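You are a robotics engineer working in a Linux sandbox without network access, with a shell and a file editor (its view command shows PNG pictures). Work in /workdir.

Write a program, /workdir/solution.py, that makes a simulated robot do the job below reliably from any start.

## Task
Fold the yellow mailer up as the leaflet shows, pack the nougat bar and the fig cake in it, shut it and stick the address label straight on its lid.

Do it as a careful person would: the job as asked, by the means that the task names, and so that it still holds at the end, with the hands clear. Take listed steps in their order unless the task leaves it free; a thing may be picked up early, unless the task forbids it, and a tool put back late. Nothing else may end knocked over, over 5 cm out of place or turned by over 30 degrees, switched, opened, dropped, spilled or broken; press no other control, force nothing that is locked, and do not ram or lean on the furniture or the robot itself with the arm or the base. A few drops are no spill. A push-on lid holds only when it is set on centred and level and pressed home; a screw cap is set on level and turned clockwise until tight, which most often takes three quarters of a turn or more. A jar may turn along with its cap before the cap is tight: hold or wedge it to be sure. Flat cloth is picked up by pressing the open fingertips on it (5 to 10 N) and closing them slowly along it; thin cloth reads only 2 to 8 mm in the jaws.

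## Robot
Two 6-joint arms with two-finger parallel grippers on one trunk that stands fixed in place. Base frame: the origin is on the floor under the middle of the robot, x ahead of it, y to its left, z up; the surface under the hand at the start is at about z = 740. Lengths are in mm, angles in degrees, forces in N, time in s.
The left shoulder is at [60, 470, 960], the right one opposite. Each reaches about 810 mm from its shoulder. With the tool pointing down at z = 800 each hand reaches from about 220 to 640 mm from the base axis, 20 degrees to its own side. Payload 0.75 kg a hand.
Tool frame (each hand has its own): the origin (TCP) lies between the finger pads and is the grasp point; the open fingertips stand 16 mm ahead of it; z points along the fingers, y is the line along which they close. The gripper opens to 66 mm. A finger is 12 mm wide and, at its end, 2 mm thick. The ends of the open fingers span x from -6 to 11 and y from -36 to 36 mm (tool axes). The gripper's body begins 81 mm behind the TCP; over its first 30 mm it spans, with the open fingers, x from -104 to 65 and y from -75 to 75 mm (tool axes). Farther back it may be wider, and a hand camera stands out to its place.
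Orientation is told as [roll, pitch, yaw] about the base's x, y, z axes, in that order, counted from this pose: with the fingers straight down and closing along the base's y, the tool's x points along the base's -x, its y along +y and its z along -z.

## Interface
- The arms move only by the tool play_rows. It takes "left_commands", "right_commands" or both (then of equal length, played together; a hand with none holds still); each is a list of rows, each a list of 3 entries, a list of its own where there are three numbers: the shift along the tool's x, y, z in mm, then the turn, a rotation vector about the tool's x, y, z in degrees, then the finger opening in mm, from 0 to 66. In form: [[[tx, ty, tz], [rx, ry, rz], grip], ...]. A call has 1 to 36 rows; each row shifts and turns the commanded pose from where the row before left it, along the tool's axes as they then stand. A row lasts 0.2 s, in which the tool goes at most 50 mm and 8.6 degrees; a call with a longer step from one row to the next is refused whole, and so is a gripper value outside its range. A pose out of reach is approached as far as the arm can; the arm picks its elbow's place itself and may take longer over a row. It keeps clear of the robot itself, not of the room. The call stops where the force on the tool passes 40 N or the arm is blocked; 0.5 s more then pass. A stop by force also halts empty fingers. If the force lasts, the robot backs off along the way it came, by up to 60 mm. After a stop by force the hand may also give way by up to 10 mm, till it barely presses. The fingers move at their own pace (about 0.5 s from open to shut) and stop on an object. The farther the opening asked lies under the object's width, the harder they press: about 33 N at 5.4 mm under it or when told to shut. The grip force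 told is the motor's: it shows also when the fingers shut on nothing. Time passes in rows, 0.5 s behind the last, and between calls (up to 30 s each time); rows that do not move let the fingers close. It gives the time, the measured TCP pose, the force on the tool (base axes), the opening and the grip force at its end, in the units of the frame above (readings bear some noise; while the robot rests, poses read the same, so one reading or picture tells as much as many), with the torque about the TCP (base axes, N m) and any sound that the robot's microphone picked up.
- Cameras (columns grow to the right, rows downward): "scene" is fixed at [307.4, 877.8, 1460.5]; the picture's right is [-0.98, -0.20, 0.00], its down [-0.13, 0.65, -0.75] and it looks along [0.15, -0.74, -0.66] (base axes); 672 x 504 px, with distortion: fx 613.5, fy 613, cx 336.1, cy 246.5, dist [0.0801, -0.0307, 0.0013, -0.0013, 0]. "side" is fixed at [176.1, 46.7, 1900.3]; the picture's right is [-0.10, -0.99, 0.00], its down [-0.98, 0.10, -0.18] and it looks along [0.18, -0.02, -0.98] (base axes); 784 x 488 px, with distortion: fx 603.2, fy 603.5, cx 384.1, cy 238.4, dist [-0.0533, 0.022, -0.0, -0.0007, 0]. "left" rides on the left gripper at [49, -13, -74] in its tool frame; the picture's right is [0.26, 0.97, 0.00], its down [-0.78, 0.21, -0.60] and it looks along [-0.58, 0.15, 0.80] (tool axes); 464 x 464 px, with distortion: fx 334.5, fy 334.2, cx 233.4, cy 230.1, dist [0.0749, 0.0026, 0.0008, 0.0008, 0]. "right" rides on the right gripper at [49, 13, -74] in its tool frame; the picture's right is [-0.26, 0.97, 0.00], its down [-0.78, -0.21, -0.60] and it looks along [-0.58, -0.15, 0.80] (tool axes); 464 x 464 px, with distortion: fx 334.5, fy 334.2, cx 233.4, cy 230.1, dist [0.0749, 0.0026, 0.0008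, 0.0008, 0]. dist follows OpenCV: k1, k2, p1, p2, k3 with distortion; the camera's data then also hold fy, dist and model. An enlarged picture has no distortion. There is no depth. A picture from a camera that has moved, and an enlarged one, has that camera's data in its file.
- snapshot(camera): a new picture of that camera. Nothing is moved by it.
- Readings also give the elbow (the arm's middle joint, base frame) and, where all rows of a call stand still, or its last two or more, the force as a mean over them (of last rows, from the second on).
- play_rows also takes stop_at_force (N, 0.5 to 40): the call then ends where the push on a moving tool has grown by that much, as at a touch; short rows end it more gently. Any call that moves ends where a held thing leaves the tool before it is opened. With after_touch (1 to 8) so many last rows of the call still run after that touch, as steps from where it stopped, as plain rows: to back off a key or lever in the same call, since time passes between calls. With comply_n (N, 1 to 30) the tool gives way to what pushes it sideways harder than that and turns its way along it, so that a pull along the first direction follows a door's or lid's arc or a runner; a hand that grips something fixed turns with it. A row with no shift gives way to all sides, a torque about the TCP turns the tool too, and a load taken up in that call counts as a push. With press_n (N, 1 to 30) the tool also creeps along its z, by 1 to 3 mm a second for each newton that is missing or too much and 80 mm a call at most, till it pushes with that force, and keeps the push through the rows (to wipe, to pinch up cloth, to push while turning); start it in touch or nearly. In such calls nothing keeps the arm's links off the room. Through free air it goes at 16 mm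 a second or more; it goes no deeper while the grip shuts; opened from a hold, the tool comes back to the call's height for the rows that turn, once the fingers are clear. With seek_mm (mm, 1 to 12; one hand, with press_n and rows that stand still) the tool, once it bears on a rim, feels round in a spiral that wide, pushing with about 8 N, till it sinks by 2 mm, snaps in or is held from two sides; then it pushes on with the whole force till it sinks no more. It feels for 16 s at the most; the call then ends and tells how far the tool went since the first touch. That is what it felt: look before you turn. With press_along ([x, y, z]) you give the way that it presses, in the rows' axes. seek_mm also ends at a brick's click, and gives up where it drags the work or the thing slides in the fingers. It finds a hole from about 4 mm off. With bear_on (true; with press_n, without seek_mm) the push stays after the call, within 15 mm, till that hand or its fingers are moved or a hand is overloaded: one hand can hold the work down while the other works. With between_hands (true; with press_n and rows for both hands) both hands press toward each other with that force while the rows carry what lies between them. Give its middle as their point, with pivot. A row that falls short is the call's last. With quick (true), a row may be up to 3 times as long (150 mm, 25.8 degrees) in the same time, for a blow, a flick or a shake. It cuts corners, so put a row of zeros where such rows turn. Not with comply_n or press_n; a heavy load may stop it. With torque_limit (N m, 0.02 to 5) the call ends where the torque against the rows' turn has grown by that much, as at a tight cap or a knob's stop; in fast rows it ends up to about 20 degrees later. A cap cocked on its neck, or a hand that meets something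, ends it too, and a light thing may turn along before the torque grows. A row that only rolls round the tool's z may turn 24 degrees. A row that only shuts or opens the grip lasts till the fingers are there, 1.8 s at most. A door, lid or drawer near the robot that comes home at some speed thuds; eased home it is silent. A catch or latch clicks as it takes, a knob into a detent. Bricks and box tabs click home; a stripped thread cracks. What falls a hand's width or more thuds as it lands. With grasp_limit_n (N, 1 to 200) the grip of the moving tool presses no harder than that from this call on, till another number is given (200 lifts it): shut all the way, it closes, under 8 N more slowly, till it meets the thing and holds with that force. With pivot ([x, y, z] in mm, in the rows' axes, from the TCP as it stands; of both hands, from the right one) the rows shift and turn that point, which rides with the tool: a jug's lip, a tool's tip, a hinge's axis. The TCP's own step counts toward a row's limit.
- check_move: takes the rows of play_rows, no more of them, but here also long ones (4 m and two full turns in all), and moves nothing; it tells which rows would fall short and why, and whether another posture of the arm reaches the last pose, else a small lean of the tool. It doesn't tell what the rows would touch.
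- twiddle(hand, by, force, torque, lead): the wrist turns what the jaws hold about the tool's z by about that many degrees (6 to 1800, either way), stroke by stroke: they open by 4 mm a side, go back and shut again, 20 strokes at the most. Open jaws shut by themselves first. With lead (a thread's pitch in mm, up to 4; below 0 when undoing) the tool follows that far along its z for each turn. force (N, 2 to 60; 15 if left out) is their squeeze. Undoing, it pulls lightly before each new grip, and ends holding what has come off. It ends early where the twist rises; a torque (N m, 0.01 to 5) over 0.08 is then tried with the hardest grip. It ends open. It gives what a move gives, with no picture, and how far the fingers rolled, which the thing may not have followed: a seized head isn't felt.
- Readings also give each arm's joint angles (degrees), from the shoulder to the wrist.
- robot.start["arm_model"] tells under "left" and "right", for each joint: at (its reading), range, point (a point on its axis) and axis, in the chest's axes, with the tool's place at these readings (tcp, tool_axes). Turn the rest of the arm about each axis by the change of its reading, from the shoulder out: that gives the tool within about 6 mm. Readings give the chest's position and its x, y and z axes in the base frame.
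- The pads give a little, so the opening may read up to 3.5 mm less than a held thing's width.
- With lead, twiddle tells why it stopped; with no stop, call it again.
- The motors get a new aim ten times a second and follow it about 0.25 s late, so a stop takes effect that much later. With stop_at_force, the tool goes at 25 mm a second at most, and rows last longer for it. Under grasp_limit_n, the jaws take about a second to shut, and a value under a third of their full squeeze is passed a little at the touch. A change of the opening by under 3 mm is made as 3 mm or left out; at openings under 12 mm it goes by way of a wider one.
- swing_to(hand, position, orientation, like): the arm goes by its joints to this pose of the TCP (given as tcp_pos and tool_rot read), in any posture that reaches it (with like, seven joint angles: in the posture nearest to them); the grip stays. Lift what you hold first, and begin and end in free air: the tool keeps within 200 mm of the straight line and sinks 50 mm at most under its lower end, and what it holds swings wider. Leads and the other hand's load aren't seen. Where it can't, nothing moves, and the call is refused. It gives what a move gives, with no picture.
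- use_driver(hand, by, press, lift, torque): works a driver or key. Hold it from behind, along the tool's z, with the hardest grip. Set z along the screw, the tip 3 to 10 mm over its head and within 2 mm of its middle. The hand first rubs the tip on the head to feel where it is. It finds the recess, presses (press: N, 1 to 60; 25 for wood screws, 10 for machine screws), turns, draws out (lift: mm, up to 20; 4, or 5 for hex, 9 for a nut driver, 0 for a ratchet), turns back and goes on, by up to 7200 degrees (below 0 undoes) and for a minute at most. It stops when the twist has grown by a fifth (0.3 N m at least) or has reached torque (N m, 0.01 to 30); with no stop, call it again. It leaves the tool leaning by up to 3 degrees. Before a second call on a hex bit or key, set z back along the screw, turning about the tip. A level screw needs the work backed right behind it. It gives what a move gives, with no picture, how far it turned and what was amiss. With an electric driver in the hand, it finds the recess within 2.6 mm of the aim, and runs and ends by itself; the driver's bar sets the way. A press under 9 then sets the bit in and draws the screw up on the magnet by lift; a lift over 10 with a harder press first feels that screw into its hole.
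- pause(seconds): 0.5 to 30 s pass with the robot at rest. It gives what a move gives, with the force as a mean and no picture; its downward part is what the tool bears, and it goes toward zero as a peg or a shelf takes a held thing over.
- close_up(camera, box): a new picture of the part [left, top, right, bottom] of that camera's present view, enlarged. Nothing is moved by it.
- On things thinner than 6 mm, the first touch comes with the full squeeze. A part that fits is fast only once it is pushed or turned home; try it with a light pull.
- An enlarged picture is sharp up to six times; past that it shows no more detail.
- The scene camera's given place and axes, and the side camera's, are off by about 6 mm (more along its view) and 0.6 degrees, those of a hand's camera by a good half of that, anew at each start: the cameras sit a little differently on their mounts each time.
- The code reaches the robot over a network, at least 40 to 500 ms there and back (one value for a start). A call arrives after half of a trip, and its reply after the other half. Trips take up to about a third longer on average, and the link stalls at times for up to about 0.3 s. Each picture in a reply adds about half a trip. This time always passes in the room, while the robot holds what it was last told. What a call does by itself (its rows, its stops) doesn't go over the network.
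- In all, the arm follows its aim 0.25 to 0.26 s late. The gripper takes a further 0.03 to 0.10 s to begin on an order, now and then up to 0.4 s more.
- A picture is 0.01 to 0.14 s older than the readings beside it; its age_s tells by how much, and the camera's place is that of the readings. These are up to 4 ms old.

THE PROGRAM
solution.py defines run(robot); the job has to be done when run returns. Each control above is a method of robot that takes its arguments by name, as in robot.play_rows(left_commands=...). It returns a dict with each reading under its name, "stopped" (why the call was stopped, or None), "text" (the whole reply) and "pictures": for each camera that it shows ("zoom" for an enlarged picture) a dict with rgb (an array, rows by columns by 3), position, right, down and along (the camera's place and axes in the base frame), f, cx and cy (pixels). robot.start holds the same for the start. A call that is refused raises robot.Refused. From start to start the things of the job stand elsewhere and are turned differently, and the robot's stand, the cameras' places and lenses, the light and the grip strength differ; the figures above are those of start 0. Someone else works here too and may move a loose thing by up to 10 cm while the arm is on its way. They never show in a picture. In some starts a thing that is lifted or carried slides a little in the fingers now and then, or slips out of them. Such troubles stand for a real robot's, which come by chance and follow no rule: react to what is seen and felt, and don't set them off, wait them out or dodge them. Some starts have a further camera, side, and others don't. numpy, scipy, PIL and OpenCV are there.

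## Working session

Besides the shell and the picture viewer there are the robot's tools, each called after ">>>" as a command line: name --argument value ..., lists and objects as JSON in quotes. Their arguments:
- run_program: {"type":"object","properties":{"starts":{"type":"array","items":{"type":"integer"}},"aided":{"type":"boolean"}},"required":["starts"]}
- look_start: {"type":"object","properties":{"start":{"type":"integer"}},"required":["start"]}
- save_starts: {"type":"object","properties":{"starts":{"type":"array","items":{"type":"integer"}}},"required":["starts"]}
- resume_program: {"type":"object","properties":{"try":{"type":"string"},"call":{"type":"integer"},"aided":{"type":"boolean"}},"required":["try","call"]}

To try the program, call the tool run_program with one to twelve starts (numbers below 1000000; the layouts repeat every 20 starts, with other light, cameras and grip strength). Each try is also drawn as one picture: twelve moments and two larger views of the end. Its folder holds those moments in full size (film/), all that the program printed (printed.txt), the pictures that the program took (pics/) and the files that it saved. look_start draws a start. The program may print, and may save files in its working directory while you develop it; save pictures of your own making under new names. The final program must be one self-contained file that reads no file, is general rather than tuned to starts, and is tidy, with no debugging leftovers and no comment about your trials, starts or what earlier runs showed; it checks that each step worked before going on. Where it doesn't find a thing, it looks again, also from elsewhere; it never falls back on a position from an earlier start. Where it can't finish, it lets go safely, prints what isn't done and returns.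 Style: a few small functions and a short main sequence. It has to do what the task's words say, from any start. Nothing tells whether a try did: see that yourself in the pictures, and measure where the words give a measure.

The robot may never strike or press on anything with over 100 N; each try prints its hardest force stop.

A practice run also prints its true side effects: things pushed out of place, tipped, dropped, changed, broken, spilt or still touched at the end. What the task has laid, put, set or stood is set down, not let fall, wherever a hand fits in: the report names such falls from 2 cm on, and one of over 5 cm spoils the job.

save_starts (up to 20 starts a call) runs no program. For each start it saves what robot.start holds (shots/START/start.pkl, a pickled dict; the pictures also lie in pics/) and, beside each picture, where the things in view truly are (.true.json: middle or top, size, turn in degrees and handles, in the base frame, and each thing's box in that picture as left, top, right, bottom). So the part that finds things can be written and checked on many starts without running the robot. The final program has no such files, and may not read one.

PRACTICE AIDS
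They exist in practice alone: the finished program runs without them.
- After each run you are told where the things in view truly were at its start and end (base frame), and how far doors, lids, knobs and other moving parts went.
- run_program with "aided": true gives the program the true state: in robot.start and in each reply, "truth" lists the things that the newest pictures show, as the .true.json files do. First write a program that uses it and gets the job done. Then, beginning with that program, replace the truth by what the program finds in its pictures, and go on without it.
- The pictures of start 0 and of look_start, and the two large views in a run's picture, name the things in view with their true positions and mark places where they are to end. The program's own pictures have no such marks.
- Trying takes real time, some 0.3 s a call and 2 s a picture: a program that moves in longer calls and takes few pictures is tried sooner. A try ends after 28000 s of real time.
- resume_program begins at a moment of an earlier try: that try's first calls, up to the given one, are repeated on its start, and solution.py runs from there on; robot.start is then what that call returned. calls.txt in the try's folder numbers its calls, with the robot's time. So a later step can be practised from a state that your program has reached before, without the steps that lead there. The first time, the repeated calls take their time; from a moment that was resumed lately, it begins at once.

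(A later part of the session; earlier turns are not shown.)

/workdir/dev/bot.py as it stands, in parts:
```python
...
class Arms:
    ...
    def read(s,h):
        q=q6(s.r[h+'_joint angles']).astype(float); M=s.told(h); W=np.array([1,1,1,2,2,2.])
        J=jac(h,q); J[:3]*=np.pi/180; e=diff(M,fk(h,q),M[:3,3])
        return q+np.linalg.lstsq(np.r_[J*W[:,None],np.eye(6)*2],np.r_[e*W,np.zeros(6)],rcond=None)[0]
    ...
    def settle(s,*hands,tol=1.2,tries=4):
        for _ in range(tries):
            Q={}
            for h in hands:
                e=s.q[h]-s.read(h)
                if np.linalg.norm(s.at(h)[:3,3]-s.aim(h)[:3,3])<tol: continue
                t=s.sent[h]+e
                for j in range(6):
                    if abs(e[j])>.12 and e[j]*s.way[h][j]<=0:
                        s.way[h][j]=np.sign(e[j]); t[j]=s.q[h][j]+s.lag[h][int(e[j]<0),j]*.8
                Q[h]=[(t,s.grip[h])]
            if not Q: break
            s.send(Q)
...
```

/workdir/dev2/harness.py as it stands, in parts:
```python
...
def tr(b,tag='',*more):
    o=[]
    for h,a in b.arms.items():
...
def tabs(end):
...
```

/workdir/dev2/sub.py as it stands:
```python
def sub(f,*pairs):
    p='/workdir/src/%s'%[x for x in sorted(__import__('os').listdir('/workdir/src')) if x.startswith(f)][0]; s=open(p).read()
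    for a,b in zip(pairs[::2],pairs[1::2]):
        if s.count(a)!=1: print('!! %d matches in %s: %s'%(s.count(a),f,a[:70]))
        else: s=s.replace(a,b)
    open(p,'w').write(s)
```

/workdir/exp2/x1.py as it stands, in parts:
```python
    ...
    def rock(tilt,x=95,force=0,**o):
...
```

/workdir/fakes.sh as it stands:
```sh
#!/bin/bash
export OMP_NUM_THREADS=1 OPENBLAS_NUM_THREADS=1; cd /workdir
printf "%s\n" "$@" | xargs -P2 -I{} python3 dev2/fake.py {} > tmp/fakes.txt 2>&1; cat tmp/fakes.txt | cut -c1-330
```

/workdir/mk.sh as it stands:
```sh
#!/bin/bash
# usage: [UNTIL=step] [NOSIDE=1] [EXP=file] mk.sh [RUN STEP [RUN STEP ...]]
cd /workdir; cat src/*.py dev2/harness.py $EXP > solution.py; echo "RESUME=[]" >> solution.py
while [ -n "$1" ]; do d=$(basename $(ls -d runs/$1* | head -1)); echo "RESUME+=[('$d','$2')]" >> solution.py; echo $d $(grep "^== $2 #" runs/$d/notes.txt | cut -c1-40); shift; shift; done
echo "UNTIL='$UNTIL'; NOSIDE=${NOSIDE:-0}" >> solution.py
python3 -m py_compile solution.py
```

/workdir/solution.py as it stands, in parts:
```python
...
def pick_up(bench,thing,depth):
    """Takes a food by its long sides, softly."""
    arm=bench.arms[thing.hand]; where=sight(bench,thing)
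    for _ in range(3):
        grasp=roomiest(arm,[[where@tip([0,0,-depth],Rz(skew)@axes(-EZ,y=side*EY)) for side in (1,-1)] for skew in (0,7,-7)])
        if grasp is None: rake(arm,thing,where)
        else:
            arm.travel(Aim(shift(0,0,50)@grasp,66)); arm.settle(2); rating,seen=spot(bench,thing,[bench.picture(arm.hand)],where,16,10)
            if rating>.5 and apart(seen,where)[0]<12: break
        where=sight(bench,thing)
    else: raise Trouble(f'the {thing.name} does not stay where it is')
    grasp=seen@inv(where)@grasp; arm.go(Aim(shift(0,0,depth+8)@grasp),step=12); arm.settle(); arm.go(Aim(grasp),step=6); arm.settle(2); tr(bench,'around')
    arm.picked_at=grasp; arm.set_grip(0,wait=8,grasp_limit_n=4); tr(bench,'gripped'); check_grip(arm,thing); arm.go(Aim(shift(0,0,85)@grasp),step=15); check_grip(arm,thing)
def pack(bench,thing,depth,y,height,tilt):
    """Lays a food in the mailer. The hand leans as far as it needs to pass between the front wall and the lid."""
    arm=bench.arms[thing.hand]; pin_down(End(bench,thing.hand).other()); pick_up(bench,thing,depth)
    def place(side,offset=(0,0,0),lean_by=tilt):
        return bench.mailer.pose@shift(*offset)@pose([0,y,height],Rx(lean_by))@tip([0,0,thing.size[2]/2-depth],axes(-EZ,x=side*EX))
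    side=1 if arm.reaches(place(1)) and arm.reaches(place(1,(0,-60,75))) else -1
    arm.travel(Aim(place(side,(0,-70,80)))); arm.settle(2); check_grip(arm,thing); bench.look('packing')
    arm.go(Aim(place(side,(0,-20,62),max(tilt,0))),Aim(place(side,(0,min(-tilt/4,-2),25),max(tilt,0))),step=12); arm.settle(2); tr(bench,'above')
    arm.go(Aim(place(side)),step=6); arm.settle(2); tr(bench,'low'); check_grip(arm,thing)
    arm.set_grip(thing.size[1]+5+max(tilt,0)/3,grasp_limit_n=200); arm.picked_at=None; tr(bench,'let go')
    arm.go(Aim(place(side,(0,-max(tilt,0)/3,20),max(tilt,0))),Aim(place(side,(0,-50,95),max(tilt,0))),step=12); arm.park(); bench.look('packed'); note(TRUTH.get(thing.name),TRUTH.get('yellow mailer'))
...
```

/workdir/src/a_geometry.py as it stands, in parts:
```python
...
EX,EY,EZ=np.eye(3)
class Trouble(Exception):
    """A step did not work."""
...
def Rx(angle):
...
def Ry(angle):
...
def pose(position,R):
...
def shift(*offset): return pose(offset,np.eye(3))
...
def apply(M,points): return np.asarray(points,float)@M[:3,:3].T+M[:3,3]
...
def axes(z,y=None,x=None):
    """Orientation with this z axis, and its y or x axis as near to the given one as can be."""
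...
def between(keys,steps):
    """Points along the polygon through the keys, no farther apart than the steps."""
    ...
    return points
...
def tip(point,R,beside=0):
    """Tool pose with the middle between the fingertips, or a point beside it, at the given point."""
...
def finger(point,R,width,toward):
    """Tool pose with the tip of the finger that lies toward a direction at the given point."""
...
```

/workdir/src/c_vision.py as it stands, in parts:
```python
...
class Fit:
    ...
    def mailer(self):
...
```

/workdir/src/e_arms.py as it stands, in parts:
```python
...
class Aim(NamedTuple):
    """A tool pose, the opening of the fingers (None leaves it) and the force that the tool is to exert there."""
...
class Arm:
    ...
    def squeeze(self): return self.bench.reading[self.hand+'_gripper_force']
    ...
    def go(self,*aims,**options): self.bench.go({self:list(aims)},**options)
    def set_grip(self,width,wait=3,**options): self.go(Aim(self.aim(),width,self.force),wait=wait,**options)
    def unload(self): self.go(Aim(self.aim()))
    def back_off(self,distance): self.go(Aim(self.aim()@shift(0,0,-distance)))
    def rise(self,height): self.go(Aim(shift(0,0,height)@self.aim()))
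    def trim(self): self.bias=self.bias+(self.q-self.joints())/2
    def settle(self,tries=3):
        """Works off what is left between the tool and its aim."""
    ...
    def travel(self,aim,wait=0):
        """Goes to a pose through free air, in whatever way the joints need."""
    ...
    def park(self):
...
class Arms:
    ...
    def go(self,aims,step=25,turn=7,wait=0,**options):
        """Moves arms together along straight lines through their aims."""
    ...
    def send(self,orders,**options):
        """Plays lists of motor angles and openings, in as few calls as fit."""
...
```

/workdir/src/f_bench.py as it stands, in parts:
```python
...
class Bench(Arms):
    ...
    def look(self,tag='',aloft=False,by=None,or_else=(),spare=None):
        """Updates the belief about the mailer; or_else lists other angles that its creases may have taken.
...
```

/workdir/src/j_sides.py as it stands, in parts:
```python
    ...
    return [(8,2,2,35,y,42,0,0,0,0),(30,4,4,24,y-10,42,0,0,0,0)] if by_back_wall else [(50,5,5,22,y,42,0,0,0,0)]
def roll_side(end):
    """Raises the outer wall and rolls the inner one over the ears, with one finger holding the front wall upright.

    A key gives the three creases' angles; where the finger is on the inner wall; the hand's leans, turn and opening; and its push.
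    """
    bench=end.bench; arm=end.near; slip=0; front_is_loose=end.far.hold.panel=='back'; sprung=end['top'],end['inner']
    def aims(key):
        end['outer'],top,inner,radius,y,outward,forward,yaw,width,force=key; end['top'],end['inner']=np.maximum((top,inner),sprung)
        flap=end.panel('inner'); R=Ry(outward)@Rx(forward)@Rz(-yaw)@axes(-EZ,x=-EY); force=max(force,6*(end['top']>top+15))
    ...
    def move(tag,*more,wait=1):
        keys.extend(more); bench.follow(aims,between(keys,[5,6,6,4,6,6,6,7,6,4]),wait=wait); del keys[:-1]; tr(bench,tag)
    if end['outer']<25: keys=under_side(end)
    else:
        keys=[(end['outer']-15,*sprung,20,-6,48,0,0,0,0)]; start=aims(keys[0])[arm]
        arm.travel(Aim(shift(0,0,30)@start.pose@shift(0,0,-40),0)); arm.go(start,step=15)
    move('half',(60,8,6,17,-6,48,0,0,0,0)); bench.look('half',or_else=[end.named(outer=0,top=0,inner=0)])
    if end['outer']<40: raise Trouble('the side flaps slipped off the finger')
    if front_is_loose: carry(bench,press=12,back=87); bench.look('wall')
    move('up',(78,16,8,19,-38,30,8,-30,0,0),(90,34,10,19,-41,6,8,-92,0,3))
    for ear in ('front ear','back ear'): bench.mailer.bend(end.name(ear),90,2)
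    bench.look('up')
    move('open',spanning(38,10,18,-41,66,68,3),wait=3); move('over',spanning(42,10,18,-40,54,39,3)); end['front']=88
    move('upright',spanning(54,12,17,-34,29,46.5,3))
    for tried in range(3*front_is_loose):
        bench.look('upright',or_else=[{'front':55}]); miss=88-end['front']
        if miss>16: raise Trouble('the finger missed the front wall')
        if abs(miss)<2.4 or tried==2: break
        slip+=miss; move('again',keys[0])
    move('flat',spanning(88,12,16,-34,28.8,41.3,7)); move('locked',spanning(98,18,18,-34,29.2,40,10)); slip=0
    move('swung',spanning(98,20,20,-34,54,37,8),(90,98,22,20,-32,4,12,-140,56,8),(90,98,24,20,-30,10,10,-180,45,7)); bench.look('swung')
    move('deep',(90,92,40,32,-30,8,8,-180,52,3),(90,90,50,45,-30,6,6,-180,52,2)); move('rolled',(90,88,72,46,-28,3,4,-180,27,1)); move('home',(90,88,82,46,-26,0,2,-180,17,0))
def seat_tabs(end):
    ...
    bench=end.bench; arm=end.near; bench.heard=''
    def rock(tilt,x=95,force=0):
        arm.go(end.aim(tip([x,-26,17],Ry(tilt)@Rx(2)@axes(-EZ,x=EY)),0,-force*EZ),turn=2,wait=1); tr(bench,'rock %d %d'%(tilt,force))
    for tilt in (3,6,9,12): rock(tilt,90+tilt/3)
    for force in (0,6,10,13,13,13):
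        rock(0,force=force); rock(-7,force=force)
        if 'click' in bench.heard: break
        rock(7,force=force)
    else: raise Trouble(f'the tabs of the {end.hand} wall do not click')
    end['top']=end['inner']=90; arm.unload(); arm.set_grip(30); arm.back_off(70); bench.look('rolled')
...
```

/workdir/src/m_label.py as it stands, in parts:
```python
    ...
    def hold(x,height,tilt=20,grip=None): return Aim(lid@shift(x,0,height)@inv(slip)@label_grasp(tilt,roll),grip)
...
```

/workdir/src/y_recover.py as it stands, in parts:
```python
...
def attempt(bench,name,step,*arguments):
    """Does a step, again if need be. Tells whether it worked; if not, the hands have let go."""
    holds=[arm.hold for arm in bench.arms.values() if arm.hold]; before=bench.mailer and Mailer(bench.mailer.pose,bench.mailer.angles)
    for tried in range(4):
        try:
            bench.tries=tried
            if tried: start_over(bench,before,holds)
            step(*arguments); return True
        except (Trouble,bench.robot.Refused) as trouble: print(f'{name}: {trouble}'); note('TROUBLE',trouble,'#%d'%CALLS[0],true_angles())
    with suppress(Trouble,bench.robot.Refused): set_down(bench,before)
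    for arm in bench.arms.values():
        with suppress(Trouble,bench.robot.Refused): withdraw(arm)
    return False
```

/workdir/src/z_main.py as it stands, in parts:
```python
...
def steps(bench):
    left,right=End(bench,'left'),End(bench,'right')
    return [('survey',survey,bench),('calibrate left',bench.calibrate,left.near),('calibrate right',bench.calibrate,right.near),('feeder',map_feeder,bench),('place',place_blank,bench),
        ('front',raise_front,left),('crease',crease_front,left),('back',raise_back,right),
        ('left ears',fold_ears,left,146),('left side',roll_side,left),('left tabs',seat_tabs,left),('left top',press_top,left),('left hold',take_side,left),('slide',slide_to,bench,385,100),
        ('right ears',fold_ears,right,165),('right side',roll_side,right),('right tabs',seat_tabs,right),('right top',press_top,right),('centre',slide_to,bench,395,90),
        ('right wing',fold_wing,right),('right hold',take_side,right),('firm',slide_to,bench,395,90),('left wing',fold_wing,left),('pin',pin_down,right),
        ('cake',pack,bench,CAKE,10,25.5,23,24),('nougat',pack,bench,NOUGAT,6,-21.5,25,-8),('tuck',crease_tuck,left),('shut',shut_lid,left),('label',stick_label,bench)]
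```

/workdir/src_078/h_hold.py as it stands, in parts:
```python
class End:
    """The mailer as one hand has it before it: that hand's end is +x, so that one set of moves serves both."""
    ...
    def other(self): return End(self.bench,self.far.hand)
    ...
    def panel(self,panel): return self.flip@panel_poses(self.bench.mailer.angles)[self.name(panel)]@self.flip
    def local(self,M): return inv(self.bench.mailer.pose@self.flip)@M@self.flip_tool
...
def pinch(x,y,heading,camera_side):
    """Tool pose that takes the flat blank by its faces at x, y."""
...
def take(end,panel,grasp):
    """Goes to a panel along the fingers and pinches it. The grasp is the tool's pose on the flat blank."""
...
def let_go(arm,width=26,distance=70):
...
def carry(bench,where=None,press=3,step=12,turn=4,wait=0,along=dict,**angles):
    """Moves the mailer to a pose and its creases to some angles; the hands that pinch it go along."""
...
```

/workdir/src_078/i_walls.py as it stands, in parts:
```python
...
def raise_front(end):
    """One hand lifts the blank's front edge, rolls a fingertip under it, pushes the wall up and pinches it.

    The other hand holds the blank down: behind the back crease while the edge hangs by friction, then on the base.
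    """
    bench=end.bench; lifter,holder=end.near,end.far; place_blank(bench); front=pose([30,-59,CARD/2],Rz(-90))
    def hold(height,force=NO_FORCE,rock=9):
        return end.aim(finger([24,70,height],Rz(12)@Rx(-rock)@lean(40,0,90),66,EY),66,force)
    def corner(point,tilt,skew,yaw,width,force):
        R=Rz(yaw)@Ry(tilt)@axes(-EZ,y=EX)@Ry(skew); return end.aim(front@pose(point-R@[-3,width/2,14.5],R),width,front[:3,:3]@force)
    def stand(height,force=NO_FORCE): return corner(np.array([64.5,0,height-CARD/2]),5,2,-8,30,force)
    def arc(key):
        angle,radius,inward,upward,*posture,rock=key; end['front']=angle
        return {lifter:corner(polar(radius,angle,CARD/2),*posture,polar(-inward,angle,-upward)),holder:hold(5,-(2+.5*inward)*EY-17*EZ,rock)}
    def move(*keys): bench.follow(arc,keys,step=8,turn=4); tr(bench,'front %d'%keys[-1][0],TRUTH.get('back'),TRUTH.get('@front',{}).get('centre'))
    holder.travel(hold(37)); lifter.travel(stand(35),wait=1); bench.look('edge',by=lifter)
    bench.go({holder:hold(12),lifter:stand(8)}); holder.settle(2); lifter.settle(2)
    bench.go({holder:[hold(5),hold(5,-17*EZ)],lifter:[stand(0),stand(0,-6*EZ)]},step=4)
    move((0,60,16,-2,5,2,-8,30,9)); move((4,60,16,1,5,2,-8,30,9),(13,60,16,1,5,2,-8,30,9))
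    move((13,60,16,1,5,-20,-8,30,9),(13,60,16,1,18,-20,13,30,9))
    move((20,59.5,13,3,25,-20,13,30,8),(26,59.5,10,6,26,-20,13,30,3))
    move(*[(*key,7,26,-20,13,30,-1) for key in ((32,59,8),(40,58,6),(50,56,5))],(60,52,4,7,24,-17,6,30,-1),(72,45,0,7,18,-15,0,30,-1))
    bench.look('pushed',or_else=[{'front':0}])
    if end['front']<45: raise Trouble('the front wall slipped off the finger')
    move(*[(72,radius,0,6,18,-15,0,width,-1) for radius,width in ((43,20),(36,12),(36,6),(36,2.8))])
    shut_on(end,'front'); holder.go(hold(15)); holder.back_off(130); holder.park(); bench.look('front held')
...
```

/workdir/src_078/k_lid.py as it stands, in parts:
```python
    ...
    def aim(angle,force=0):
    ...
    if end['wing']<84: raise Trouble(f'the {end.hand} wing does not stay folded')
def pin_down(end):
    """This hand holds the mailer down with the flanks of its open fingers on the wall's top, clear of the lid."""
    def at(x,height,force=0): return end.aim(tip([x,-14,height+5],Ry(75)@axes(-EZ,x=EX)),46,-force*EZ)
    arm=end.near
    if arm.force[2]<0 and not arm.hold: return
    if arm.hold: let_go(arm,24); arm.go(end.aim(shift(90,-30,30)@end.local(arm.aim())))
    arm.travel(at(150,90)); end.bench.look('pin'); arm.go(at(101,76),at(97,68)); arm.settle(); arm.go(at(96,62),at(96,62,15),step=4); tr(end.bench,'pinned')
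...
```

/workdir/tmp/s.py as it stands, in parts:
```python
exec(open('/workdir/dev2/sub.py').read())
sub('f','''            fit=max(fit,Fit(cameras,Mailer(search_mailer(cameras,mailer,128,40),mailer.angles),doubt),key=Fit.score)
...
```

```bash
cd /workdir && python3 - <<'EOF'
exec(open('/workdir/dev2/sub.py').read())
sub('e',"    def set_grip(self,width,wait=3,**options): self.go(Aim(self.aim(),width,self.force),wait=wait,**options)","    def set_grip(self,width,rows=4,**options): self.bench.send({self:[(self.sent,width)]*rows},**options)")
sub('l',"arm.set_grip(0,wait=8,grasp_limit_n=4)","arm.set_grip(0,rows=9,grasp_limit_n=4)","arm.go(Aim(grasp),step=6); arm.settle(2); tr","arm.go(Aim(grasp),step=6); arm.settle(4); tr",
"pin_down(End(bench,thing.hand).other()); pick_up","pick_up")
sub('y',"range(4):\n        try","range(6):\n        try")
sub('i',"""    bench.go({holder:[hold(5),hold(5,-17*EZ)],lifter:[stand(0),stand(0,-6*EZ)]},step=4)
    move((0,60,16,-2,5,2,-8,30,9)); move((4,60,16,1,5,2,-8,30,9),(13,60,16,1,5,2,-8,30,9))
    move((13,60,16,1,5,-20,-8,30,9),(13,60,16,1,18,-20,13,30,9))
""","""    bench.go({holder:[hold(5),hold(5,-9*EZ)],lifter:[stand(0),stand(0,-7*EZ)]},step=4); tr(bench,'stand')
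    bench.mailer.pose=bench.mailer.pose@shift(0,-9,0); holder.go(hold(5,-4*EY-9*EZ),step=3,wait=1); bench.mailer.pose=bench.mailer.pose@shift(0,4.5,0); tr(bench,'met')
    move((0,60,6,-6,5,2,-8,30,9),(0,60,11,-5,5,2,-8,30,9),(0,60,15,-4,5,2,-8,30,9))
    move((0,60,15,-1,5,2,-8,30,9),(4,60,15,1,5,2,-8,30,9),(13,60,15,1,5,2,-8,30,9)); check_edge()
    move((13,60,15,1,5,-20,-8,30,9),(13,60,15,1,18,-20,13,30,9)); check_edge()
""","""    holder.travel(hold(37));""","""    def check_edge():
        if lifter.squeeze()<2.5: raise Trouble('the edge of the front wall slipped off the finger')
    holder.travel(hold(37));""")
sub('j',"carry(bench,press=12,back=87); bench.look('wall')","lean_back_wall(bench,85); bench.look('wall')",
"""    for tried in range(3*front_is_loose):
        bench.look('upright',or_else=[{'front':55}]); miss=88-end['front']
        if miss>16: raise Trouble('the finger missed the front wall')
        if abs(miss)<2.4 or tried==2: break
        slip+=miss; move('again',keys[0])
""","""    for tried in range(3*front_is_loose):
        bench.look('upright',or_else=[{'front':55}]); miss=87.5-end['front']; lean_back_wall(bench,86.5)
        if miss>16: raise Trouble('the finger missed the front wall')
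        if abs(miss)<2.4 or tried==2: break
        slip+=miss; move('again',keys[0]); end['front']=87
""","bench.look('swung')","bench.look('swung'); lean_back_wall(bench,86)",
"def roll_side(end):",'''def lean_back_wall(bench,angle):
    """Keeps a held back wall a little short of upright: leaning in, it would get under the side wall's top."""
    if any(arm.hold and arm.hold.panel=='back' for arm in bench.arms.values()): carry(bench,press=12,back=angle)
def roll_side(end):''',
"""    def rock(tilt,x=95,force=0):
        arm.go(end.aim(tip([x,-26,17],Ry(tilt)@Rx(2)@axes(-EZ,x=EY)),0,-force*EZ),turn=2,wait=1); tr(bench,'rock %d %d'%(tilt,force))
    for tilt in (3,6,9,12): rock(tilt,90+tilt/3)
    for force in (0,6,10,13,13,13):
        rock(0,force=force); rock(-7,force=force)
        if 'click' in bench.heard: break
        rock(7,force=force)
""","""    def rock(tilt,x=95,force=0,width=0):
        arm.go(end.aim(tip([x,-26,17],Ry(tilt)@Rx(2)@axes(-EZ,x=EY)),width,-force*EZ),turn=2,wait=1); tr(bench,'rock %d %d'%(tilt,force),tabs(end))
    for tilt in (3,6,9,12): rock(tilt,90+tilt/3)
    for force in (3,6,9,12,12,12):
        rock(0,force=force); rock(-7,force=force)
        if 'click' in bench.heard: break
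        rock(0); arm.set_grip(12.5); rock(6,width=12.5); bench.look('tabs'); lean_back_wall(bench,85); arm.set_grip(0)
""")
s=open('src/k_lid.py').read(); i=s.index('def pin_down(end):')
s=s[:i]+'''def leave_side(end):
    arm=end.near
    if arm.hold: let_go(arm,24); arm.go(end.aim(shift(90,-30,30)@end.local(arm.aim())))
    arm.park()
def check_pin(arm):
    if arm.at()[2,3]<arm.aim()[2,3]-9: raise Trouble(f'the {arm.hand} hand slipped off the side wall')
def pin_down(end):
    """This hand holds the mailer down with the flanks of its open fingers on the wall's top, clear of the lid."""
    def at(x,height,force=0): return end.aim(tip([x,-14,height+5],Ry(75)@axes(-EZ,x=EX)),46,-force*EZ)
    arm=end.near; arm.travel(at(150,90),wait=1); end.bench.look('pin',by=arm); x=92-end.bench.tries%3
    arm.go(at(x+4,76),at(x,68)); arm.settle(); arm.go(at(x,62),at(x,62,15),step=4,wait=1); tr(end.bench,'pinned'); check_pin(arm)
def crease_tuck(end):
    """Bends the tuck flap over, with the lid wide open."""
    bench=end.bench; arm=end.near; take(end,'tuck',pinch(71,255,172,-1))
    carry(bench,press=0,turn=6,wait=1,tuck=104,lid=0); tr(bench,'creased'); carry(bench,press=0,turn=6,tuck=62)
    let_go(arm,16,90); end['tuck']=52; bench.look('tuck',or_else=[{'tuck':20},{'lid':25}]); check_pin(end.far)
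    if end['tuck']<38: raise Trouble('the tuck flap does not stay folded')
def on_lid(end,angle,force):
    """The aim with a fingertip pressing on the lid at an angle."""
    end['lid']=angle; return end.aim(finger(apply(end.panel('lid'),[0,196,-1]),Rx(20)@Ry(15)@axes(-EZ,x=EX),66,EY),66,-force*EZ)
def tuck_in(end):
    """Brings the lid down with a finger on each side of the tuck's crease, so that the tuck goes in behind the front wall."""
    bench=end.bench; arm=end.near
    def straddle(key):
        end['lid'],end['tuck'],radius,tilt,standoff,force,slack=key; lid=end.panel('lid')
        point=apply(end.panel('tuck'),[0,232.5+radius,-1-standoff]); width=(apply(lid,-EZ)-point)@lid[:3,2]/(Rx(tilt)@EY@lid[:3,2])
        width=np.clip(width+slack,1.8*slack,66)
        return end.aim(finger(point,Rx(tilt)@Ry(15)@axes(-EZ,x=EX),width,-EY),width,-force*lid[:3,1])
    keys=[(end['lid'],end['tuck'],33,5,15,0,25),(end['lid'],end['tuck'],33,5,0,0,20),(18,78,33,5,0,4,10),(42,103,33,5,0,5,0),(55,110,33,14,0,5,0),(64,110,32,20,0,5,0),(72,106,30,24,0,5,0)]
    keys=[(max(key[0],min(end['lid'],55)),max(key[1],end['tuck']),*key[2:]) for key in keys]
    start=straddle(keys[0]); arm.travel(end.aim(shift(150,0,30)@end.local(start.pose),start.grip)); arm.go(Aim(shift(0,0,25)@start.pose),start)
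    for key in between(keys,[5,9,9,9,30,9,8]): arm.go(straddle(key)); arm.trim(); tr(bench,'lid %d %d'%tuple(key[:2]))
    arm.bias=np.zeros(6); arm.go(on_lid(end,72,4),wait=1); end['tuck']=102
    end.far.unload(); end.far.rise(12); end.far.back_off(50); end.far.park(); bench.look('opened',or_else=[{'tuck':55}])
    if end['tuck']<75: raise Trouble('the tuck flap went down outside the front wall')
def shut_lid(end):
    bench=end.bench; arm=end.near
    if end['lid']<66 or end['tuck']<85: pin_down(end.other()); crease_tuck(end); tuck_in(end)
    else: arm.travel(Aim(shift(0,0,40)@on_lid(end,70,0).pose,66))
    arm.go(*[on_lid(end,angle,8) for angle in range(75,91,3)],on_lid(end,90,15),wait=1); tr(bench,'shut'); arm.rise(70); end['tuck']=90
    arm.park(); bench.look('shut',or_else=[{'lid':72,'tuck':102},{'lid':55,'tuck':60},{'lid':30,'tuck':60}])
    if end['lid']<78: raise Trouble('the lid does not stay shut')
'''
open('src/k_lid.py','w').write(s)
sub('z',"('pin',pin_down,right)","('leave',leave_side,right)","('tuck',crease_tuck,left),","")
EOF
./mk.sh; ./fakes.sh 6 3 2>&1 | tail -30
```

```text
3 END end right side right-plate 12#254; cake left-plate 10#362; label right-feeder 3#464
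6 END end front mailer-leaflet 11#71; crease mailer-leaflet 10#80; right side right-plate 9#259; label right-feeder 3#468
```

```bash
cd /workdir
NOSIDE=2 ./mk.sh
```

```text
(no output)
```

>>> run_program --starts '[111,113,115,116,117,119,141,142,143,145,146,149]' --aided true

```text
start 111: the program ran to its end; ended at 841 s after 572 calls; force stops 0; side effects: none; picture: runs/080_start111/film.png
truly, at the start (base frame, mm): yellow mailer middle [333.0, -6.0, 741.0], turned -96.0 degrees; nougat bar middle [501.0, 412.0, 748.0], turned 69.0 degrees; yellow mailer inside top [337.0, -7.0, 743.0], turned -96.0 degrees; fig cake middle [291.0, 330.0, 749.0], turned 147.0 degrees; address label middle [477.0, -396.0, 816.0], turned -68.0 degrees; yellow mailer right outer wall middle [319.0, -134.0, 741.0], turned to -0.0 degrees (shut 90.0, open 0.0); yellow mailer right wall top middle [316.0, -166.0, 741.0], turned to 0.0 degrees (shut 90.0, open 0.0); yellow mailer right back ear middle [407.0, -136.0, 741.0], turned to 0.0 degrees (shut 90.0, open 0.0); yellow mailer right inner wall middle [313.0, -198.0, 741.0], turned to 0.0 degrees (shut 90.0, open 0.0); yellow mailer right front ear middle [233.0, -118.0, 741.0], turned to -0.0 degrees (shut 90.0, open 0.0); yellow mailer back wall middle [421.0, -16.0, 741.0], turned to -0.0 degrees (shut 90.0, open 0.0); yellow mailer front wall middle [245.0, 3.0, 741.0], turned to 0.0 degrees (shut 90.0, open 0.0); yellow mailer right lid wing middle [497.0, -133.0, 741.0], turned to 0.0 degrees (shut 90.0, open 0.0); yellow mailer left wall top middle [349.0, 154.0, 741.0], turned to 0.0 degrees (shut 90.0, open 0.0); yellow mailer left inner wall middle [353.0, 186.0, 741.0], turned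 to 0.0 degrees (shut 90.0, open 0.0); yellow mailer lid middle [507.0, -25.0, 741.0], turned to -0.0 degrees (shut 90.0, open 0.0)
truly, at the end (base frame, mm): yellow mailer middle [404.0, 98.0, 741.0], turned -93.0 degrees; nougat bar middle [382.0, 100.0, 751.0], turned 87.0 degrees; yellow mailer inside top [408.0, 98.0, 743.0], turned -93.0 degrees; fig cake middle [435.0, 95.0, 752.0], turned 89.0 degrees; address label middle [401.0, 96.0, 800.0], turned -89.0 degrees; yellow mailer left wall top middle [408.0, 193.0, 800.0], turned to 92.5 degrees (shut 90.0, open 0.0); yellow mailer left outer wall middle [408.0, 197.0, 771.0], turned to 89.5 degrees (shut 90.0, open 0.0); yellow mailer left lid wing middle [408.0, 185.0, 776.0], turned to 89.6 degrees (shut 90.0, open 0.0); yellow mailer left back ear middle [441.0, 192.0, 769.0], turned to 89.5 degrees (shut 90.0, open 0.0); yellow mailer left inner wall middle [408.0, 190.0, 771.0], turned to 86.8 degrees (shut 90.0, open 0.0); yellow mailer left front ear middle [375.0, 195.0, 770.0], turned to 89.5 degrees (shut 90.0, open 0.0); yellow mailer lid middle [405.0, 98.0, 798.0], turned to 91.4 degrees (shut 90.0, open 0.0); yellow mailer back wall middle [462.0, 96.0, 771.0], turned to 90.9 degrees (shut 90.0, open 0.0); yellow mailer tuck flap middle [348.0, 101.0, 770.0], turned to 88.1 degrees (shut 90.0, open 0.0); yellow mailer front wall middle [345.0, 101.0, 771.0], turned to 89.3 degrees (shut 90.0, open 0.0); leaflet middle [746.0, 251.0, 873.0], turned -87.0 degrees
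truly, parts that move: yellow mailer right outer wall turns from 90 (shut) to 0 (open) degrees: -0 at the start, -0 to 90.5 on the way, 89.5 at the end; yellow mailer right wall top turns from 90 (shut) to 0 (open) degrees: 0 at the start, 0 to 100.4 on the way, 89.6 at the end; yellow mailer right back ear turns from 90 (shut) to 0 (open) degrees: 0 at the start, 0 to 158.9 on the way, 89.5 at the end; yellow mailer right inner wall turns from 90 (shut) to 0 (open) degrees: 0 at the start, 0 to 110.4 on the way, 89.7 at the end; yellow mailer right front ear turns from 90 (shut) to 0 (open) degrees: -0 at the start, -7.4 to 156.7 on the way, 89.5 at the end; yellow mailer back wall turns from 90 (shut) to 0 (open) degrees: -0 at the start, -0 to 107.3 on the way, 90.9 at the end; yellow mailer front wall turns from 90 (shut) to 0 (open) degrees: 0 at the start, 0 to 141.3 on the way, 89.3 at the end; yellow mailer right lid wing turns from 90 (shut) to 0 (open) degrees: 0 at the start, 0 to 172 on the way, 92 at the end

start 113: the program ran to its end; ended at 1213 s after 791 calls; force stops 6, the hardest at 41 N; side effects: none; picture: runs/080_start113/film.png
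truly, at the start (base frame, mm): yellow mailer middle [352.0, 33.0, 741.0], turned -171.0 degrees; nougat bar middle [372.0, 493.0, 748.0], turned -62.0 degrees; yellow mailer inside top [353.0, 29.0, 743.0], turned -171.0 degrees; fig cake middle [391.0, 321.0, 749.0], turned -119.0 degrees; address label middle [344.0, -318.0, 816.0], turned -85.0 degrees; yellow mailer back wall middle [365.0, -55.0, 741.0], turned to -0.0 degrees (shut 90.0, open 0.0); yellow mailer right back ear middle [245.0, -71.0, 741.0], turned to 0.0 degrees (shut 90.0, open 0.0); yellow mailer lid middle [378.0, -140.0, 741.0], turned to -0.0 degrees (shut 90.0, open 0.0); yellow mailer right outer wall middle [225.0, 14.0, 741.0], turned to -0.0 degrees (shut 90.0, open 0.0); yellow mailer left back ear middle [485.0, -35.0, 741.0], turned to 0.0 degrees (shut 90.0, open 0.0); yellow mailer front wall middle [339.0, 120.0, 741.0], turned to 0.0 degrees (shut 90.0, open 0.0); yellow mailer left outer wall middle [478.0, 52.0, 741.0], turned to -0.0 degrees (shut 90.0, open 0.0); yellow mailer right lid wing middle [271.0, -158.0, 741.0], turned to 0.0 degrees (shut 90.0, open 0.0); yellow mailer right wall top middle [193.0, 9.0, 741.0], turned to 0.0 degrees (shut 90.0, open 0.0); yellow mailer left lid wing middle [486.0, -125.0, 741.0], turned to 0.0 degrees (shut 90.0, open 0.0); yellow mailer right front ear middle [219.0, 101.0, 741.0], turned to -0.0 degrees (shut 90.0, open 0.0)
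truly, at the end (base frame, mm): yellow mailer middle [385.0, 35.0, 742.0], turned -85.0 degrees; nougat bar middle [360.0, 35.0, 752.0], turned 94.0 degrees; yellow mailer inside top [389.0, 35.0, 743.0], turned -85.0 degrees; fig cake middle [414.0, 38.0, 752.0], turned -87.0 degrees; address label middle [344.0, -318.0, 816.0], turned -85.0 degrees; label feeder middle [402.0, -313.0, 777.0], turned -85.0 degrees; leaflet middle [707.0, 466.0, 873.0], turned -89.0 degrees; yellow mailer left lid wing middle [400.0, 122.0, 852.0], turned to 93.0 degrees (shut 90.0, open 0.0); yellow mailer left wall top middle [377.0, 129.0, 800.0], turned to 91.1 degrees (shut 90.0, open 0.0); yellow mailer left back ear middle [409.0, 132.0, 769.0], turned to 89.5 degrees (shut 90.0, open 0.0); yellow mailer left outer wall middle [376.0, 133.0, 771.0], turned to 89.5 degrees (shut 90.0, open 0.0); yellow mailer left inner wall middle [377.0, 126.0, 771.0], turned to 88.2 degrees (shut 90.0, open 0.0); yellow mailer left front ear middle [344.0, 126.0, 770.0], turned to 89.5 degrees (shut 90.0, open 0.0); yellow mailer tuck flap middle [389.0, 35.0, 914.0], turned to 70.6 degrees (shut 90.0, open 0.0); yellow mailer lid middle [429.0, 38.0, 856.0], turned to 13.2 degrees (shut 90.0, open 0.0); yellow mailer right lid wing middle [415.0, -50.0, 852.0], turned to 90.5 degrees (shut 90.0, open 0.0)
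truly, parts that move: yellow mailer back wall turns from 90 (shut) to 0 (open) degrees: -0 at the start, -0 to 105.6 on the way, 90.9 at the end; yellow mailer right back ear turns from 90 (shut) to 0 (open) degrees: 0 at the start, 0 to 157.3 on the way, 89.5 at the end; yellow mailer lid turns from 90 (shut) to 0 (open) degrees: -0 at the start, -6.1 to 26.9 on the way, 13.2 at the end; yellow mailer right outer wall turns from 90 (shut) to 0 (open) degrees: -0 at the start, -0 to 90.4 on the way, 89.6 at the end; yellow mailer left back ear turns from 90 (shut) to 0 (open) degrees: 0 at the start, 0 to 145.9 on the way, 89.5 at the end; yellow mailer front wall turns from 90 (shut) to 0 (open) degrees: 0 at the start, 0 to 141.6 on the way, 89.6 at the end; yellow mailer left outer wall turns from 90 (shut) to 0 (open) degrees: -0 at the start, -0 to 90.5 on the way, 89.5 at the end; yellow mailer right lid wing turns from 90 (shut) to 0 (open) degrees: 0 at the start, -2.8 to 172 on the way, 90.5 at the end
cake: the fig cake is not in the fingers
nougat: the nougat bar is not in the fingers
shut: stopped in row 1 (left hand): the force on the tool passed its limit at 40 N (the readings are from after the stop); the commanded pose is now the measured one
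shut: stopped in row 1 (left hand): the force on the tool passed its limit at 40 N (the readings are from after the stop); the commanded pose is now the measured one
shut: stopped in row 1 (left hand): the force on the tool passed its limit at 40 N (the readings are from after the stop); the commanded pose is now the measured one
shut: stopped in row 1 (left hand): the force on the tool passed its limit at 40 N (the readings are from after the stop); the commanded pose is now the measured one
shut: stopped in row 1 (left hand): the force on the tool passed its limit at 41 N (the readings are from after the stop); the commanded pose is now the measured one
shut: stopped in row 1 (left hand): the force on the tool passed its limit at 40 N (the readings are from after the stop); the commanded pose is now the measured one

start 115: the program ran to its end; ended at 408 s after 189 calls; force stops 3, the hardest at 46 N; side effects: none; picture: runs/080_start115/film.png
truly, at the start (base frame, mm): yellow mailer middle [328.0, 93.0, 741.0], turned -89.0 degrees; nougat bar middle [534.0, 417.0, 748.0], turned -134.0 degrees; yellow mailer inside top [332.0, 93.0, 743.0], turned -89.0 degrees; fig cake middle [511.0, 614.0, 749.0], turned 117.0 degrees; address label middle [383.0, -261.0, 816.0], turned -93.0 degrees; yellow mailer right outer wall middle [331.0, -35.0, 741.0], turned to -0.0 degrees (shut 90.0, open 0.0); yellow mailer right front ear middle [244.0, -30.0, 741.0], turned to -0.0 degrees (shut 90.0, open 0.0); yellow mailer right wall top middle [332.0, -68.0, 741.0], turned to 0.0 degrees (shut 90.0, open 0.0); yellow mailer right inner wall middle [332.0, -100.0, 741.0], turned to 0.0 degrees (shut 90.0, open 0.0); yellow mailer left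 inner wall middle [324.0, 286.0, 741.0], turned to 0.0 degrees (shut 90.0, open 0.0); yellow mailer front wall middle [240.0, 91.0, 741.0], turned to -0.0 degrees (shut 90.0, open 0.0); yellow mailer right back ear middle [418.0, -26.0, 741.0], turned to 0.0 degrees (shut 90.0, open 0.0); yellow mailer left wall top middle [325.0, 254.0, 741.0], turned to 0.0 degrees (shut 90.0, open 0.0); yellow mailer back wall middle [417.0, 95.0, 741.0], turned to -0.0 degrees (shut 90.0, open 0.0); yellow mailer left outer wall middle [326.0, 221.0, 741.0], turned to -0.0 degrees (shut 90.0, open 0.0); yellow mailer left back ear middle [413.0, 216.0, 741.0], turned to 0.0 degrees (shut 90.0, open 0.0)
truly, at the end (base frame, mm): yellow mailer middle [367.0, 9.0, 742.0], turned -109.0 degrees; nougat bar middle [534.0, 417.0, 748.0], turned -134.0 degrees; yellow mailer inside top [371.0, 8.0, 743.0], turned -109.0 degrees; fig cake middle [511.0, 614.0, 749.0], turned 117.0 degrees; address label middle [383.0, -261.0, 816.0], turned -93.0 degrees; yellow mailer left inner wall middle [432.0, 191.0, 742.0], turned to 0.0 degrees (shut 90.0, open 0.0); yellow mailer left wall top middle [421.0, 161.0, 742.0], turned to -0.0 degrees (shut 90.0, open 0.0); yellow mailer left outer wall middle [410.0, 130.0, 742.0], turned to 0.0 degrees (shut 90.0, open 0.0); yellow mailer left front ear middle [328.0, 152.0, 753.0], turned to 0.1 degrees (shut 90.0, open 0.0); label feeder middle [441.0, -264.0, 777.0], turned -93.0 degrees; yellow mailer left back ear middle [490.0, 95.0, 742.0], turned to 0.1 degrees (shut 90.0, open 0.0); yellow mailer right inner wall middle [303.0, -173.0, 742.0], turned to 0.0 degrees (shut 90.0, open 0.0); yellow mailer left lid wing middle [570.0, 53.0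, 742.0], turned to 0.0 degrees (shut 90.0, open 0.0); yellow mailer right wall top middle [314.0, -142.0, 742.0], turned to 0.0 degrees (shut 90.0, open 0.0); yellow mailer front wall middle [286.0, 38.0, 753.0], turned to 24.0 degrees (shut 90.0, open 0.0); leaflet middle [757.0, 511.0, 873.0], turned -88.0 degrees
truly, parts that move: yellow mailer right outer wall turns from 90 (shut) to 0 (open) degrees: -0 at the start, -0 to 0.9 on the way, 0 at the end; yellow mailer right front ear turns from 90 (shut) to 0 (open) degrees: -0 at the start, -2.3 to 0.1 on the way, -0.1 at the end; yellow mailer right wall top turns from 90 (shut) to 0 (open) degrees: 0 at the start, 0 to 0 on the way, 0 at the end; yellow mailer right inner wall turns from 90 (shut) to 0 (open) degrees: 0 at the start, 0 to 0 on the way, 0 at the end; yellow mailer left inner wall turns from 90 (shut) to 0 (open) degrees: 0 at the start, 0 to 0.1 on the way, 0 at the end; yellow mailer front wall turns from 90 (shut) to 0 (open) degrees: -0 at the start, -0 to 85.9 on the way, 24 at the end; yellow mailer right back ear turns from 90 (shut) to 0 (open) degrees: 0 at the start, 0 to 0.1 on the way, 0.1 at the end; yellow mailer left wall top turns from 90 (shut) to 0 (open) degrees: 0 at the start, -0.1 to 0.2 on the way, -0 at the end
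front: the edge of the front wall slipped off the finger
front: stopped in row 5 (right hand): the force on the tool passed its limit at 40 N (the readings are from after the stop); the commanded pose is now the measured one
front: the left hand missed the front panel
front: stopped in row 4 (right hand): the force on the tool passed its limit at 46 N (the readings are from after the stop); the commanded pose is now the measured one
front: the edge of the front wall slipped off the finger
front: stopped in row 4 (right hand): the force on the tool passed its limit at 40 N (the readings are from after the stop); the commanded pose is now the measured one

start 116: the program ran to its end; ended at 806 s after 555 calls; force stops 0; side effects: none; picture: runs/080_start116/film.png
truly, at the start (base frame, mm): yellow mailer middle [345.0, 136.0, 741.0], turned -122.0 degrees; nougat bar middle [529.0, 378.0, 748.0], turned 163.0 degrees; yellow mailer inside top [348.0, 134.0, 743.0], turned -122.0 degrees; fig cake middle [306.0, 571.0, 749.0], turned 108.0 degrees; address label middle [303.0, -289.0, 816.0], turned -100.0 degrees; yellow mailer right outer wall middle [277.0, 28.0, 741.0], turned to -0.0 degrees (shut 90.0, open 0.0); yellow mailer right wall top middle [259.0, 0.0, 741.0], turned to 0.0 degrees (shut 90.0, open 0.0); yellow mailer right inner wall middle [242.0, -27.0, 741.0], turned to 0.0 degrees (shut 90.0, open 0.0); yellow mailer right back ear middle [354.0, -13.0, 741.0], turned to 0.0 degrees (shut 90.0, open 0.0); yellow mailer right front ear middle [207.0, 80.0, 741.0], turned to -0.0 degrees (shut 90.0, open 0.0); yellow mailer back wall middle [420.0, 89.0, 741.0], turned to -0.0 degrees (shut 90.0, open 0.0); yellow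 mailer right lid wing middle [437.0, -50.0, 741.0], turned to 0.0 degrees (shut 90.0, open 0.0); yellow mailer left inner wall middle [448.0, 300.0, 741.0], turned to 0.0 degrees (shut 90.0, open 0.0); yellow mailer left front ear middle [335.0, 285.0, 741.0], turned to -0.0 degrees (shut 90.0, open 0.0); yellow mailer front wall middle [270.0, 183.0, 741.0], turned to 0.0 degrees (shut 90.0, open 0.0); yellow mailer left wall top middle [430.0, 273.0, 741.0], turned to 0.0 degrees (shut 90.0, open 0.0)
truly, at the end (base frame, mm): yellow mailer middle [393.0, 90.0, 741.0], turned -89.0 degrees; nougat bar middle [368.0, 92.0, 751.0], turned -88.0 degrees; yellow mailer inside top [397.0, 91.0, 743.0], turned -89.0 degrees; fig cake middle [423.0, 94.0, 752.0], turned -89.0 degrees; address label middle [393.0, 90.0, 800.0], turned -87.0 degrees; yellow mailer left wall top middle [391.0, 186.0, 800.0], turned to 92.3 degrees (shut 90.0, open 0.0); yellow mailer left back ear middle [423.0, 186.0, 769.0], turned to 89.5 degrees (shut 90.0, open 0.0); yellow mailer left outer wall middle [391.0, 189.0, 771.0], turned to 89.5 degrees (shut 90.0, open 0.0); yellow mailer left lid wing middle [392.0, 177.0, 776.0], turned to 92.2 degrees (shut 90.0, open 0.0); yellow mailer left inner wall middle [391.0, 182.0, 771.0], turned to 87.0 degrees (shut 90.0, open 0.0); label feeder middle [360.0, -299.0, 777.0], turned -100.0 degrees; yellow mailer left front ear middle [358.0, 185.0, 770.0], turned to 89.5 degrees (shut 90.0, open 0.0); yellow mailer lid middle [393.0, 91.0, 798.0], turned to 91.3 degrees (shut 90.0, open 0.0); yellow mailer back wall middle [451.0, 92.0, 771.0], turned to 91.0 degrees (shut 90.0, open 0.0); yellow mailer tuck flap middle [337.0, 89.0, 770.0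], turned to 88.2 degrees (shut 90.0, open 0.0); yellow mailer front wall middle [334.0, 89.0, 771.0], turned to 89.3 degrees (shut 90.0, open 0.0)
truly, parts that move: yellow mailer right outer wall turns from 90 (shut) to 0 (open) degrees: -0 at the start, -0 to 90.4 on the way, 89.6 at the end; yellow mailer right wall top turns from 90 (shut) to 0 (open) degrees: 0 at the start, 0 to 99.6 on the way, 93.9 at the end; yellow mailer right inner wall turns from 90 (shut) to 0 (open) degrees: 0 at the start, 0 to 109.8 on the way, 85.4 at the end; yellow mailer right back ear turns from 90 (shut) to 0 (open) degrees: 0 at the start, 0 to 158.3 on the way, 89.5 at the end; yellow mailer right front ear turns from 90 (shut) to 0 (open) degrees: -0 at the start, -7.5 to 161 on the way, 89.5 at the end; yellow mailer back wall turns from 90 (shut) to 0 (open) degrees: -0 at the start, -0 to 105.1 on the way, 91 at the end; yellow mailer right lid wing turns from 90 (shut) to 0 (open) degrees: 0 at the start, -5.2 to 172 on the way, 93.6 at the end; yellow mailer left inner wall turns from 90 (shut) to 0 (open) degrees: 0 at the start, 0 to 112.7 on the way, 87 at the end

start 117: the program ran to its end; ended at 901 s after 556 calls; force stops 1, the hardest at 46 N; side effects: none; picture: runs/080_start117/film.png
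truly, at the start (base frame, mm): yellow mailer middle [322.0, 10.0, 741.0], turned -80.0 degrees; nougat bar middle [236.0, 471.0, 748.0], turned 7.0 degrees; yellow mailer inside top [326.0, 10.0, 743.0], turned -80.0 degrees; fig cake middle [367.0, 356.0, 749.0], turned -175.0 degrees; address label middle [292.0, -278.0, 816.0], turned -91.0 degrees; yellow mailer front wall middle [236.0, -6.0, 741.0], turned to 0.0 degrees (shut 90.0, open 0.0); yellow mailer right front ear middle [258.0, -125.0, 741.0], turned to -0.0 degrees (shut 90.0, open 0.0); yellow mailer right outer wall middle [346.0, -116.0, 741.0], turned to -0.0 degrees (shut 90.0, open 0.0); yellow mailer back wall middle [410.0, 26.0, 741.0], turned to -0.0 degrees (shut 90.0, open 0.0); yellow mailer right wall top middle [351.0, -149.0, 741.0], turned to 0.0 degrees (shut 90.0, open 0.0); yellow mailer right back ear middle [430.0, -94.0, 741.0], turned to 0.0 degrees (shut 90.0, open 0.0); yellow mailer left front ear middle [215.0, 113.0, 741.0], turned to -0.0 degrees (shut 90.0, open 0.0); yellow mailer left outer wall middle [299.0, 135.0, 741.0], turned to -0.0 degrees (shut 90.0, open 0.0); yellow mailer right inner wall middle [357.0, -180.0, 741.0], turned to 0.0 degrees (shut 90.0, open 0.0); yellow mailer left wall top middle [293.0, 168.0, 741.0], turned to 0.0 degrees (shut 90.0, open 0.0); yellow mailer left back ear middle [386.0, 144.0, 741.0], turned to 0.0 degrees (shut 90.0, open 0.0)
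truly, at the end (base frame, mm): yellow mailer middle [397.0, 90.0, 741.0], turned -91.0 degrees; nougat bar middle [236.0, 471.0, 748.0], turned 7.0 degrees; yellow mailer inside top [401.0, 90.0, 743.0], turned -91.0 degrees; fig cake middle [424.0, 90.0, 752.0], turned -90.0 degrees; address label middle [292.0, -278.0, 816.0], turned -91.0 degrees; label feeder middle [350.0, -279.0, 777.0], turned -91.0 degrees; yellow mailer left lid wing middle [437.0, 175.0, 860.0], turned to 93.7 degrees (shut 90.0, open 0.0); yellow mailer left wall top middle [398.0, 185.0, 800.0], turned to 92.5 degrees (shut 90.0, open 0.0); yellow mailer left front ear middle [365.0, 185.0, 770.0], turned to 89.5 degrees (shut 90.0, open 0.0); yellow mailer left outer wall middle [398.0, 188.0, 771.0], turned to 89.5 degrees (shut 90.0, open 0.0); yellow mailer left inner wall middle [398.0, 181.0, 771.0], turned to 86.8 degrees (shut 90.0, open 0.0); yellow mailer left back ear middle [431.0, 185.0, 770.0], turned to 89.5 degrees (shut 90.0, open 0.0); yellow mailer tuck flap middle [459.0, 89.0, 941.0], turned to 0.0 degrees (shut 90.0, open 0.0); yellow mailer front wall middle [338.0, 91.0, 771.0], turned to 89.4 degrees (shut 90.0, open 0.0); yellow mailer lid middle [457.0, 89.0, 858.0], turned to -1.2 degrees (shut 90.0, open 0.0)
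truly, parts that move: yellow mailer front wall turns from 90 (shut) to 0 (open) degrees: 0 at the start, 0 to 139.7 on the way, 89.4 at the end; yellow mailer right front ear turns from 90 (shut) to 0 (open) degrees: -0 at the start, -5.3 to 159.2 on the way, 89.5 at the end; yellow mailer right outer wall turns from 90 (shut) to 0 (open) degrees: -0 at the start, -0 to 90.4 on the way, 89.5 at the end; yellow mailer back wall turns from 90 (shut) to 0 (open) degrees: -0 at the start, -0 to 106 on the way, 89.9 at the end; yellow mailer right wall top turns from 90 (shut) to 0 (open) degrees: 0 at the start, 0 to 100 on the way, 92.9 at the end; yellow mailer right back ear turns from 90 (shut) to 0 (open) degrees: 0 at the start, 0 to 160.6 on the way, 89.5 at the end; yellow mailer left front ear turns from 90 (shut) to 0 (open) degrees: -0 at the start, -5.3 to 144.6 on the way, 89.5 at the end; yellow mailer left outer wall turns from 90 (shut) to 0 (open) degrees: -0 at the start, -0 to 90.5 on the way, 89.5 at the end
front: the edge of the front wall slipped off the finger
front: stopped in row 4 (right hand): the force on the tool passed its limit at 46 N (the readings are from after the stop); the commanded pose is now the measured one
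nougat: an arm fell short of its aim
nougat: an arm fell short of its aim
nougat: an arm fell short of its aim
nougat: an arm fell short of its aim
nougat: an arm fell short of its aim
nougat: an arm fell short of its aim

start 119: the program ran to its end; ended at 1030 s after 629 calls; force stops 1, the hardest at 40 N; side effects: none; picture: runs/080_start119/film.png
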